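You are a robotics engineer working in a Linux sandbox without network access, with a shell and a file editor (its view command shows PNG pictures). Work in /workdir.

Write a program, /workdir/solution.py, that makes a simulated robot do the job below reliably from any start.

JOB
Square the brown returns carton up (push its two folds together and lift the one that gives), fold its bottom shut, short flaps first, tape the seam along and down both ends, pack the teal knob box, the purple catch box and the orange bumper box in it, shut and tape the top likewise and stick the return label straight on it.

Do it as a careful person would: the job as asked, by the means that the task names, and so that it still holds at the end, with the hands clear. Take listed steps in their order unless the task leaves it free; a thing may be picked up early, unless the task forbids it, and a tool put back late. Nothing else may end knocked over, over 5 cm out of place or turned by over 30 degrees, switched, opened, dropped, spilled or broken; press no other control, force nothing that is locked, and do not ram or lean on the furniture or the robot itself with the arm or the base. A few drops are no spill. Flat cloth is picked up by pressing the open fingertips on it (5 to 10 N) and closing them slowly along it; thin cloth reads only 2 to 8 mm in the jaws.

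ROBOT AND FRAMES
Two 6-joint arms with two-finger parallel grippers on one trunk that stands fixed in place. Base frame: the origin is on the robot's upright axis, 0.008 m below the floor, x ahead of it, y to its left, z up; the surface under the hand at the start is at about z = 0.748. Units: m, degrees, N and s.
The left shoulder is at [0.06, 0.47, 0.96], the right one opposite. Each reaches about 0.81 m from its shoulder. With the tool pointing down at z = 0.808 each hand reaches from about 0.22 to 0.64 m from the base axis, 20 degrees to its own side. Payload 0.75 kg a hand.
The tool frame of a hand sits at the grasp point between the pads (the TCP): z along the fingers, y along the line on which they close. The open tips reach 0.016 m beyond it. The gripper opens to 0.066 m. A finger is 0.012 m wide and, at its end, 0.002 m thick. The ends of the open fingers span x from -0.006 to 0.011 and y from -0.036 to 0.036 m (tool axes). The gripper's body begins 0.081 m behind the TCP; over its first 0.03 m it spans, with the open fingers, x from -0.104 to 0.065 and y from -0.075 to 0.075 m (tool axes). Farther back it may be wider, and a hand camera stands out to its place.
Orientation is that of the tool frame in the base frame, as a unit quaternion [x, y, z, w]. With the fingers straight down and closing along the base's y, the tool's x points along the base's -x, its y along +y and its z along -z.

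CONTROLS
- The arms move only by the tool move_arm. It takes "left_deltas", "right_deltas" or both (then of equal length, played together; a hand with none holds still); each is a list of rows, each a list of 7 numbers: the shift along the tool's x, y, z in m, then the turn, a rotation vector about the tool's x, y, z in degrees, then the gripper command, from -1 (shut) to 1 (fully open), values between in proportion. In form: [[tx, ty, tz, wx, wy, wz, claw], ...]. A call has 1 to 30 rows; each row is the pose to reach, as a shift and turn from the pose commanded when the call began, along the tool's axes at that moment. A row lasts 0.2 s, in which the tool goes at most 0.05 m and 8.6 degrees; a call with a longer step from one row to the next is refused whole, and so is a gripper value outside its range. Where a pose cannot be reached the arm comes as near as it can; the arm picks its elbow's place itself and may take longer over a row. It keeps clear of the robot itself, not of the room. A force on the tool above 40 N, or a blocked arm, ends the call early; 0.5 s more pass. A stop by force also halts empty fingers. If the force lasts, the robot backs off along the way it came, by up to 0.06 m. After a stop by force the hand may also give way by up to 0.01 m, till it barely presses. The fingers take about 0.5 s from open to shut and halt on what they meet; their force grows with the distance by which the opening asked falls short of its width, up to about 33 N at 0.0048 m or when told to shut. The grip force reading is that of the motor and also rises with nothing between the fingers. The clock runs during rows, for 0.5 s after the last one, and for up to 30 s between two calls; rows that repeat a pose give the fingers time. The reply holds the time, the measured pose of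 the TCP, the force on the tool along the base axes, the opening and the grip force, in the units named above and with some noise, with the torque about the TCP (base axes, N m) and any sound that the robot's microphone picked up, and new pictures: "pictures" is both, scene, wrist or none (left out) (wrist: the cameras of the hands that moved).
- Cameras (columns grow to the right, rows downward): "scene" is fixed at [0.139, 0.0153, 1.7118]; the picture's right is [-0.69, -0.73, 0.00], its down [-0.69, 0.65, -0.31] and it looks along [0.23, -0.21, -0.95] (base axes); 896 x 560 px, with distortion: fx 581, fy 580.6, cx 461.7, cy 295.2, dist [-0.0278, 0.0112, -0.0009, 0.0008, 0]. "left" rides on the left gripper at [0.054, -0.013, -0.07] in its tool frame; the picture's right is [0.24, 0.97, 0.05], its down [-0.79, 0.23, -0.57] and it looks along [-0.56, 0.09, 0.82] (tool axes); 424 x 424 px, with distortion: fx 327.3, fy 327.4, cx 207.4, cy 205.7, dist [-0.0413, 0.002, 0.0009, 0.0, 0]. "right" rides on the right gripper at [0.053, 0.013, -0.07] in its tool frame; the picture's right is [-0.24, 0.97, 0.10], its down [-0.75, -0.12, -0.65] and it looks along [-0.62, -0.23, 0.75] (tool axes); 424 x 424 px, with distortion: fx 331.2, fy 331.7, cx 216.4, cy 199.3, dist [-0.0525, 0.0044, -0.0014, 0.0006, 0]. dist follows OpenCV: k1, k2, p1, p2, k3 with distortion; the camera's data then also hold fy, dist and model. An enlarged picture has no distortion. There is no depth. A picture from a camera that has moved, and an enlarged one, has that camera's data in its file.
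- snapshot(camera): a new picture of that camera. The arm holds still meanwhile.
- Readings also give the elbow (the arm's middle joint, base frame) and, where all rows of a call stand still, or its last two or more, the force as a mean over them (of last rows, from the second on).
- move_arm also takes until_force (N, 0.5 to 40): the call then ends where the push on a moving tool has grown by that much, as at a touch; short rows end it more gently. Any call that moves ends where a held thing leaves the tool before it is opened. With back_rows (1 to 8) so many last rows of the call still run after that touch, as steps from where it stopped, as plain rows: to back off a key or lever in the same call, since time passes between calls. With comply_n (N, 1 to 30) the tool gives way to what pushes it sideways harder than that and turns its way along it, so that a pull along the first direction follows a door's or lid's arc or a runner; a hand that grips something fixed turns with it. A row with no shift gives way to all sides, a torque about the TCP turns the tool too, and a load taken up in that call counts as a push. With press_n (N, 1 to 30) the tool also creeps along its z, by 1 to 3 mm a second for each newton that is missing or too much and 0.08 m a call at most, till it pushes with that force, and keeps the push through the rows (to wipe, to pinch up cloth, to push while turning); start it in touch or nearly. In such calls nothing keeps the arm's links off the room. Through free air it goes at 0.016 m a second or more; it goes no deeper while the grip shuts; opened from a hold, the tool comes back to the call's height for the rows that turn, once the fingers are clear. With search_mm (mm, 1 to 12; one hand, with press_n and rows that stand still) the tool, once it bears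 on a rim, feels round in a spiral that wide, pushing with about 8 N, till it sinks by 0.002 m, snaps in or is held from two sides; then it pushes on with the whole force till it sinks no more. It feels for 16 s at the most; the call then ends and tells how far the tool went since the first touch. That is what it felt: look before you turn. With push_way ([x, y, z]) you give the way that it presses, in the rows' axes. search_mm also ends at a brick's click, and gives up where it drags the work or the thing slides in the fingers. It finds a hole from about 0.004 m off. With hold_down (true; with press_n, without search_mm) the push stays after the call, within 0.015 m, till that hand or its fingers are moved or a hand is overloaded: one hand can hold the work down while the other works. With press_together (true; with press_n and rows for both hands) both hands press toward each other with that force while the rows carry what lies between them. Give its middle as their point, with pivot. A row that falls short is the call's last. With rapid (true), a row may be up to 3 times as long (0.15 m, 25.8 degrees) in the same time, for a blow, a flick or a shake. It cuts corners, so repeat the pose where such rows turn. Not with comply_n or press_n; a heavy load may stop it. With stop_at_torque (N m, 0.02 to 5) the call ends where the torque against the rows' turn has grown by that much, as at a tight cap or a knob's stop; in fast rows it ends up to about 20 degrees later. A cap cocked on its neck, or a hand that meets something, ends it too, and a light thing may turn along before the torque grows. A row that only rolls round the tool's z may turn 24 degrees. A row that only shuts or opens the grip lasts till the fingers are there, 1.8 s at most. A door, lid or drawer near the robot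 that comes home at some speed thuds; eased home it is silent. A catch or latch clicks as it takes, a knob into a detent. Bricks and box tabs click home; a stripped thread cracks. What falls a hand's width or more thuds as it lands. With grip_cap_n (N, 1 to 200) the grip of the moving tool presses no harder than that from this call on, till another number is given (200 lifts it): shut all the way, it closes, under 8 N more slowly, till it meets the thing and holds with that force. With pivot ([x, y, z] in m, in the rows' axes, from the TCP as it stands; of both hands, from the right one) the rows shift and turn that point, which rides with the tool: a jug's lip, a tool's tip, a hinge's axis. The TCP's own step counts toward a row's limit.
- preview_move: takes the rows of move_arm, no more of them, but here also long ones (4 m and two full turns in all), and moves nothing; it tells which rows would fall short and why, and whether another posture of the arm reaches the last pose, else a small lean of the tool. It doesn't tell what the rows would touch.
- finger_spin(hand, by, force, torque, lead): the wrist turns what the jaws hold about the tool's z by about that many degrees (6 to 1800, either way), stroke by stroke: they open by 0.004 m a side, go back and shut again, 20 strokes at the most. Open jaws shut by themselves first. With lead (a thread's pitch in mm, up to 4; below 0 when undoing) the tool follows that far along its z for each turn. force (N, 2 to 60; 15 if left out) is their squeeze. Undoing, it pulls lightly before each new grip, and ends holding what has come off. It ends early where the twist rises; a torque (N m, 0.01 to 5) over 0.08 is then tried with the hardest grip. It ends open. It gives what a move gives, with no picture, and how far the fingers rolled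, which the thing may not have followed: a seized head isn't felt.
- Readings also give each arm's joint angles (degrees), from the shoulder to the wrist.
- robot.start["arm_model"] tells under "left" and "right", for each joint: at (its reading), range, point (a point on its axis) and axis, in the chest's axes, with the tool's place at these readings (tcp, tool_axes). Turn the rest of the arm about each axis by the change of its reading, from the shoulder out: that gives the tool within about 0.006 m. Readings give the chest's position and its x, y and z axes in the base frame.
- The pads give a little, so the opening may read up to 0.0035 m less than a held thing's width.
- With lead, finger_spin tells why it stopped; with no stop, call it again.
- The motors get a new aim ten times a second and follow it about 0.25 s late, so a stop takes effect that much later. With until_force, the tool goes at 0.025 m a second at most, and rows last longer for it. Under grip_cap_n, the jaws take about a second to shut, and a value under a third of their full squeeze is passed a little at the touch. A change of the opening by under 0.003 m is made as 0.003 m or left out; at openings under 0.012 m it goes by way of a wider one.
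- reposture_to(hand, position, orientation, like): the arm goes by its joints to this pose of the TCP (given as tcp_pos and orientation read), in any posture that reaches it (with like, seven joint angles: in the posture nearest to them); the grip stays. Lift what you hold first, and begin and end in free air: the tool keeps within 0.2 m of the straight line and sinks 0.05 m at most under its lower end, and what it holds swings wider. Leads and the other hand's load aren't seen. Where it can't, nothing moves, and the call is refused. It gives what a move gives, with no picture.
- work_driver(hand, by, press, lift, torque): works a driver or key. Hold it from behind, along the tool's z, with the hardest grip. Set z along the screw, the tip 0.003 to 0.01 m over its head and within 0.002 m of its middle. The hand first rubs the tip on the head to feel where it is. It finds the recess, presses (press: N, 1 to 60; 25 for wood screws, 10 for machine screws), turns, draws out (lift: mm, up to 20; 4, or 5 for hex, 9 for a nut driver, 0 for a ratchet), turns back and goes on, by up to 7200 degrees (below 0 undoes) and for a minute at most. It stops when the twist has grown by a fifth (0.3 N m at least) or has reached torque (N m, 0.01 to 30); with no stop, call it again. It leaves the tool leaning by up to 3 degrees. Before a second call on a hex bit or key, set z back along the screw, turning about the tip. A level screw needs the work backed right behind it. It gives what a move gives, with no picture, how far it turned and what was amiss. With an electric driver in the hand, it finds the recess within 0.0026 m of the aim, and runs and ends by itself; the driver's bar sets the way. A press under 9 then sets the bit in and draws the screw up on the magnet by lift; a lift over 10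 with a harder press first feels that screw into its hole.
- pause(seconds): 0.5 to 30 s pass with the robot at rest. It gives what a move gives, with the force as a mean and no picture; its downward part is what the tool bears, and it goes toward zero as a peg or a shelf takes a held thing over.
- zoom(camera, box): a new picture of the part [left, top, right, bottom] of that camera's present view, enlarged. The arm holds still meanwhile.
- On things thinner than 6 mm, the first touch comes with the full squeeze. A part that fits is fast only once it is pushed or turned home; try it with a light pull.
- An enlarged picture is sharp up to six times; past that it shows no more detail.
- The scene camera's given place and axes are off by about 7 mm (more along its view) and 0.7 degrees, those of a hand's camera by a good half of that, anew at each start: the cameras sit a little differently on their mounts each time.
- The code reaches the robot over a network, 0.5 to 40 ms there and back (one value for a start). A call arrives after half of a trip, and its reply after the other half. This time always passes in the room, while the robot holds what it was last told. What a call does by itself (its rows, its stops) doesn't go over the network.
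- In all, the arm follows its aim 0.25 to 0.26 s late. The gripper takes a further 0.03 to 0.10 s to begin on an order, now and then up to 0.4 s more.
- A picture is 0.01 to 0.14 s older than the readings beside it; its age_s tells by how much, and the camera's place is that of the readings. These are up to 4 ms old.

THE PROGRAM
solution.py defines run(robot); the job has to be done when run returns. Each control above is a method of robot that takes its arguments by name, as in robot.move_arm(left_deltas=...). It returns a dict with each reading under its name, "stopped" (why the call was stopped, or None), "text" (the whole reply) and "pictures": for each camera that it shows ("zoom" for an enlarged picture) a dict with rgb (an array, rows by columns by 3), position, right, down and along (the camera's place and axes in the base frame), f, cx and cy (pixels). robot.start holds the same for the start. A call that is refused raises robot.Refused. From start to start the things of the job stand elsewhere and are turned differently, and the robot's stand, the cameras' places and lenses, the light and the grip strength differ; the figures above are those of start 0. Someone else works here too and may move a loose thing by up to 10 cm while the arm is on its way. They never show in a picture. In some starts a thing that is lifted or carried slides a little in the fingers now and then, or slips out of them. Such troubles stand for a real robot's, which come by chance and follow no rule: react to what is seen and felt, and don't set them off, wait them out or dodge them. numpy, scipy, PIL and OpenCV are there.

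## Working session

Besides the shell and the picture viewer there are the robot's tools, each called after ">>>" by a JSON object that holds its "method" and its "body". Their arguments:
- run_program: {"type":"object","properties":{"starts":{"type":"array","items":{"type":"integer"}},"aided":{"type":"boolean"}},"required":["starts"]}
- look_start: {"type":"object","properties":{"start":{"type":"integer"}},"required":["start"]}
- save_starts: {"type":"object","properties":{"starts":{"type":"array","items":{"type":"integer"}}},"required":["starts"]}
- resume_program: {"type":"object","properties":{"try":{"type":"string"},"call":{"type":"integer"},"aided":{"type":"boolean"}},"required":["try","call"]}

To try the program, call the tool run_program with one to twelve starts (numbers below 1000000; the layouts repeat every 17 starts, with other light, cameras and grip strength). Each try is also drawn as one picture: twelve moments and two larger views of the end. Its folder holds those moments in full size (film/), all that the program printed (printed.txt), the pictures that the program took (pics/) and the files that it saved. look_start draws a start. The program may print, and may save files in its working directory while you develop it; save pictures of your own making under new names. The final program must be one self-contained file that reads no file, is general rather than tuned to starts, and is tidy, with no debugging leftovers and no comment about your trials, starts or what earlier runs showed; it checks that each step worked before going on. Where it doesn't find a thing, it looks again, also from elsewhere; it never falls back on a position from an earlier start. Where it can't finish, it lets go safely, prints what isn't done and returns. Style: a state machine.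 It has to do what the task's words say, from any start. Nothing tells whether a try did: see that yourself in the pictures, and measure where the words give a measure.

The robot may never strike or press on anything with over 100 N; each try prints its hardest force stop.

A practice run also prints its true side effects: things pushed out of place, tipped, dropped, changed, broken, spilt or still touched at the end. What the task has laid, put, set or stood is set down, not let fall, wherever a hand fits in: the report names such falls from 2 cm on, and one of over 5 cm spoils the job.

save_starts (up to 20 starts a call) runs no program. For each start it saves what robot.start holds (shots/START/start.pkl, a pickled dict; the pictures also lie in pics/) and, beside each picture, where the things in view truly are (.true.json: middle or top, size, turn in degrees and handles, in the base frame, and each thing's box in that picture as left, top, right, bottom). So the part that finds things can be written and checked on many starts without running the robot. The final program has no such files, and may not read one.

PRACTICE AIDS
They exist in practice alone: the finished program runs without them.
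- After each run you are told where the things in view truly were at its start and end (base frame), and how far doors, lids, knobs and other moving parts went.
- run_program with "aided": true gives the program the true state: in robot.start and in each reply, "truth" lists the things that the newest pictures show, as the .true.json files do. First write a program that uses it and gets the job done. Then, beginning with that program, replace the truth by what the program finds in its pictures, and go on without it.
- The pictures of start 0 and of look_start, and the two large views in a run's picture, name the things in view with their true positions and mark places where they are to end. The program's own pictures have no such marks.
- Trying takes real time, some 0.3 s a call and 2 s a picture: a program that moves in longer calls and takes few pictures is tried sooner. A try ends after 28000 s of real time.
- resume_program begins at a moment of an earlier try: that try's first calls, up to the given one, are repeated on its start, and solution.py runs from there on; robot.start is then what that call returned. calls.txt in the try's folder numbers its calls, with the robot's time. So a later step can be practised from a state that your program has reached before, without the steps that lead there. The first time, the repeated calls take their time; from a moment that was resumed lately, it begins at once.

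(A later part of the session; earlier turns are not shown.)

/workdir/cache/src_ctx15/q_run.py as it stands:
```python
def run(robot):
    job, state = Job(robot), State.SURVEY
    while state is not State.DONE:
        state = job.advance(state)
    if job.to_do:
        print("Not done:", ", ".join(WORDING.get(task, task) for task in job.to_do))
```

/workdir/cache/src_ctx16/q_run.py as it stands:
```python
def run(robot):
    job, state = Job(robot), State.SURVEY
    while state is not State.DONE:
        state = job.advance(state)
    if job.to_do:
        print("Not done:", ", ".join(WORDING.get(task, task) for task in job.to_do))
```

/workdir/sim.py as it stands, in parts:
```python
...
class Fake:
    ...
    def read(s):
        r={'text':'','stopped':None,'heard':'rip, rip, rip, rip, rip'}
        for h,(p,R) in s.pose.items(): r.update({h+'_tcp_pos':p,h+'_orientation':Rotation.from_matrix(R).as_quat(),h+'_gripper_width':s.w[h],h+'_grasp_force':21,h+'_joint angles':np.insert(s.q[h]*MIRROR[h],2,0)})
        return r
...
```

```bash
cd /workdir && cat src/p9c_job.py
```

```text
# ---------------------------------------------------------------- the job

MOST_SETBACKS = 9  # in one state before the job is given up
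MOST_VISITS = 25  # to one state for one task
MOST_MOVES = 9  # of the carton toward one spot
SQUARING, BOTTOM, TURNING, TOP = "squaring up", "taping the bottom shut", "turning over", "taping the top shut"
WORDING = {LABEL: f"sticking the {LABEL} on straight", **{name: f"packing the {name}" for name in BOXES}}


class State(enum.Enum):
    SURVEY = enum.auto()
    MAKE_ROOM = enum.auto()
    OPEN_UP = enum.auto()
    OVERFOLD = enum.auto()
    CHECK_SQUARE = enum.auto()
    SET_IN_PLACE = enum.auto()
    SPREAD_LONG = enum.auto()
    FOLD_SHORT = enum.auto()
    CREASE_SHORT = enum.auto()
    FOLD_LONG = enum.auto()
    TAKE_GUN = enum.auto()
    TAPE = enum.auto()
    RETURN_GUN = enum.auto()
    CHECK_TAPE = enum.auto()
    TURN_OVER = enum.auto()
    PACK = enum.auto()
    TAKE_LABEL = enum.auto()
    STICK_LABEL = enum.auto()
    RUB_LABEL = enum.auto()
    RECOVER = enum.auto()
    WITHDRAW = enum.auto()
    DONE = enum.auto()


class Job:
    """The state machine. Each state has a method of its name that returns the next state.

    A state that finds that its step has not worked raises Setback; it is then begun anew by way of RECOVER.
    """

    def __init__(self, robot):
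        self.mover = Mover(robot)
        self.bench = Bench(self.mover)
        self.to_do = [SQUARING, BOTTOM, TURNING, *BOXES, TOP, LABEL]
        self.flaps, self.taping = SHORT_FLAPS + LONG_FLAPS, Taping()  # still to be folded and taped on this side
        self.spot, self.moves = None, 0  # where the carton is to stand for the next task; its moves toward there
        self.gun_home = self.gun_left_at = None
        self.interrupted = State.SURVEY
        self.visits, self.setbacks = Counter(), Counter()

    @property
    def carton(self):
        return self.bench.things[CARTON]

    def step(self, state):
        """A state as it is used for the present task."""
        return state, len(self.to_do)

    def in_place(self):
        """Whether the carton stands where the next task can be done."""
        if self.carton.posture != self.spot.posture:
            return False
        enough = min(0.35, 0.45 - 0.08 * self.moves)
        return alike(self.carton.params, self.spot.params, 0.8) or self.to_do[0] != TURNING and min(
            standing_ease(self.bench, self.carton), work_ease(self.mover, self.carton)) > enough

    def next_work(self):
        """The state that goes on with the carton once it stands in place."""
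        if self.to_do[0] not in (BOTTOM, TOP):
            return State.TURN_OVER if self.to_do[0] == TURNING else State.PACK
        if not self.flaps:
            return State.TAKE_GUN
        if self.flaps[0] in LONG_FLAPS:
            return State.FOLD_LONG
        if self.carton.flaps[self.flaps[0]] >= HALF_FOLDED:
            return State.CREASE_SHORT
        caught = self.setbacks[self.step(State.FOLD_SHORT)] > self.visits[self.step(State.SPREAD_LONG)]
        return State.SPREAD_LONG if caught and max(self.carton.flaps[LONG_FLAPS]) > 0.5 else State.FOLD_SHORT

    def holds(self, name):
        return any(arm.cargo.name == name for arm in self.mover.arms.values())

    def advance(self, state):
        """Carries out a state and returns the next one."""
        self.visits[self.step(state)] += state not in (State.RECOVER, State.WITHDRAW)
        try:
            require(self.visits[self.step(state)] <= MOST_VISITS, "the work does not get on")
            return getattr(self, state.name.lower())()
        except Exception as trouble:  # whatever it is, the hands are to let go safely
            return self.set_back(state, trouble)

    def set_back(self, state, trouble):
        """Counts a setback; after too many in one step, the job is wound up."""
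        print(f"Setback in {state.name}: {trouble}")
        if state is not State.RECOVER:
            self.interrupted = state
        self.setbacks[self.step(self.interrupted)] += 1
        if self.setbacks[self.step(self.interrupted)] > MOST_SETBACKS:
            if self.interrupted is State.WITHDRAW:
                return State.DONE
            self.interrupted = State.WITHDRAW
        return State.RECOVER

    def survey(self):
        for hand in HANDS:
            self.mover.anchor(hand)
        self.bench.survey(self.setbacks[self.step(State.SURVEY)])
        self.gun_home = self.gun_left_at = self.bench.things[GUN].params
        LOG("edge", self.bench.edge)
        return State.MAKE_ROOM

    def make_room(self):
        bench = self.bench
        goal = place_to_open(bench)
        LOG("drag", (goal - bench.things[FLAT].params)[:2])
        clear_boxes(bench, opening_room(self.mover, goal))
        if np.linalg.norm(goal - bench.things[FLAT].params) > 0.01:
            drag_flat(bench, goal)
        return State.OPEN_UP

    def open_up(self):
        pop_open(self.bench, (0, -0.0012, 0.0006)[self.setbacks[self.step(State.OPEN_UP)] % 3])
        return State.OVERFOLD

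    def overfold(self):
        bend_creases_on(self.bench)
        return State.CHECK_SQUARE

    def check_square(self):
        if abs(self.carton.corner - 90) > 12:
            return State.OPEN_UP
        self.to_do.remove(SQUARING)
        return State.SET_IN_PLACE

    def set_in_place(self):
        bench, carton, task = self.bench, self.carton, self.to_do[0]
        if self.spot is None:
            posture = BOTTOM_UP if task == BOTTOM else UPRIGHT
            self.spot = turning_spot(bench, carton) if task == TURNING else work_spot(bench, posture)
            self.moves = 0
        if self.in_place():
            return self.next_work()
        self.moves += 1
        require(self.moves <= MOST_MOVES, "the carton does not come to stand where it should")
        if task in (BOTTOM, TEAL) and not better_slid(self.mover, carton, self.spot):
            stand = next_stand(bench, self.spot)
            make_way(bench, stand, self.spot)
            carry_by_flap(bench, stand)
        else:
            room = sliding_room(carton, self.spot) + turning_room(self.spot) * (task == TURNING)
            clear_boxes(bench, room, [name for name in BOXES if name in self.to_do])
            slide(bench, self.spot)
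        return State.SET_IN_PLACE

    def spread_long(self):
        spread_flaps(self.bench)
        return State.SET_IN_PLACE

    def fold_short(self):
        fold_flap(self.bench, self.flaps[0])
        return State.SET_IN_PLACE

    def crease_short(self):
        enough = CREASED[self.flaps[0]] - 2 * self.setbacks[self.step(State.CREASE_SHORT)]
        require(crease_flap(self.bench, self.flaps[0]) >= enough, "a short flap has sprung back")
        self.flaps.pop(0)
        return State.SET_IN_PLACE

    def fold_long(self):
        fold_flap(self.bench, self.flaps[0])
        self.flaps.pop(0)
        return State.SET_IN_PLACE

    def take_gun(self):
        if not self.holds(GUN):
            grip_gun(self.bench)
            found = self.bench.things[GUN].params
            if self.gun_left_at is not None and not alike(found, self.gun_left_at):
                self.gun_home = found  # someone else has given it a new place
            self.gun_left_at = None
            lift_gun(self.bench)
        return State.TAPE if self.taping.to_do else State.RETURN_GUN

    def tape(self):
        if not self.holds(GUN):
            return State.TAKE_GUN
        if self.in_place():
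            tape_seam(self.bench, self.taping)
        return State.RETURN_GUN

    def return_gun(self):
        if self.holds(GUN):
            lay_gun(self.bench, self.gun_home)
        found = self.bench.look(GUN, [RIGHT]).params
        if not alike(found, self.gun_home, 1.8):
            return State.TAKE_GUN
        self.gun_left_at = found
        return State.CHECK_TAPE

    def check_tape(self):
        if self.taping.to_do:
            return State.SET_IN_PLACE
        self.taping.to_do = missing_strokes(self.bench, self.taping, self.setbacks[self.step(State.CHECK_TAPE)])
        require(not self.taping.to_do, "some tape is missing")
        self.flaps, self.taping, self.spot = SHORT_FLAPS + LONG_FLAPS, Taping(), None
        return State.SET_IN_PLACE if self.to_do.pop(0) == BOTTOM else State.TAKE_LABEL

    def turn_over(self):
        if self.in_place():
            clear_boxes(self.bench, turning_room(self.carton))
            turn_over(self.bench)
        if self.carton.posture == UPRIGHT:
            self.to_do.remove(TURNING)
            self.spot = None
        return State.SET_IN_PLACE

    def pack(self):
        pack_box(self.bench, self.bench.things[self.to_do[0]])
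        self.to_do.pop(0)
        return State.PACK if self.to_do[0] in BOXES else State.FOLD_SHORT

    def take_label(self):
        take_label(self.bench)
        return State.STICK_LABEL

    def stick_label(self):
        if not self.holds(LABEL):
            return State.TAKE_LABEL
        stick_label(self.bench)
        return State.RUB_LABEL

    def rub_label(self):
        if abs(rub_label(self.bench)) < 5:
            self.to_do.remove(LABEL)
        return State.WITHDRAW

    def recover(self):
        carried = {hand: arm.cargo.name for hand, arm in self.mover.arms.items() if arm.cargo.name in BOXES}
        self.bench.free_hands()
        for hand, name in carried.items():
            if self.holds(name):
                put_box_back(self.bench, hand)
            with contextlib.suppress(Setback):  # it may have fallen into the carton
                self.bench.look(name, step_back=True)
        if self.interrupted is not State.WITHDRAW:
            self.bench.find_carton()
        if self.interrupted in (State.OPEN_UP, State.OVERFOLD):
            return State.CHECK_SQUARE if CARTON in self.bench.things else State.MAKE_ROOM
        if self.interrupted in (State.SPREAD_LONG, State.FOLD_SHORT, State.CREASE_SHORT, State.FOLD_LONG, State.PACK):
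            return State.SET_IN_PLACE
        return self.interrupted

    def withdraw(self):
        if self.holds(GUN):
            lay_gun(self.bench, self.gun_home)
        for hand, arm in self.mover.arms.items():
            if arm.cargo is not EMPTY:
                self.mover.let_down([hand])
                self.bench.free_hands()
        self.bench.park()
        return State.DONE
```

```bash
cd /workdir && sleep 420; cat cache/mc30.txt
```

```text
0 ok cpu18 sp0.9l so1.0l
1 ok cpu25 so0.7r st0.6l sp0.7l
2 ok cpu27 sp0.6l st0.6l sp0.8l so0.6l PACK['l: q3 134 q3=139@0 shoul -4@0b18']
3 ok cpu39 st0.6l sp0.5l st0.9l sp0.6l so0.7l
4 ok cpu41 st0.6l sp0.6l st0.6l sp0.6l so0.6l
5 ok cpu29 st0.5r sp0.7l
6 ok cpu18 sp0.7l so0.7l st0.7l sp0.6l so0.8l
7 ok cpu32 st0.7l sp0.6l st0.9l sp0.7l so0.7l
8 ok cpu36 st0.3l sp0.6l st0.9l sp0.8l so0.6l
9 ok cpu28 st0.6r st1.0r sp0.7l so0.7l
10 ok cpu33 st0.7l sp0.9l so0.6l
11 ok cpu29 st0.7l sp0.2l sp0.8l so0.8l
12 ok cpu28 st0.8l sp0.8r st0.6l so0.9l
13 ok cpu34 so0.6r st0.8l sp0.6l
14 ok cpu27 st0.7r sp0.7l so0.6l
15 ok cpu62 st0.6r sp0.8r so0.9l
16 ok cpu26 sp0.6l st0.6l sp0.7l so0.9l
100 ok cpu44 so0.8r st0.6l sp0.7l
101 ok cpu27 so0.7r so0.7l moved so0.6l st1.0l sp0.7r so0.7l
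102 ok cpu36 so0.7l st0.8l sp0.7l so0.7l
103 ok cpu18 sp0.7l moved sp0.7l so1.0l
104 ok cpu22 st0.8l sp0.6l so0.7l
105 ok cpu45 st0.7l so0.6l moved so0.6l st0.8l sp0.8l so0.6l
106 ok cpu46 sp0.7l st0.7l sp0.7l so0.7l
107 ok cpu24 st0.7l moved sp0.7l so0.7l
108 ok cpu29 st0.6r sp0.6l sp0.7l so0.7l
```

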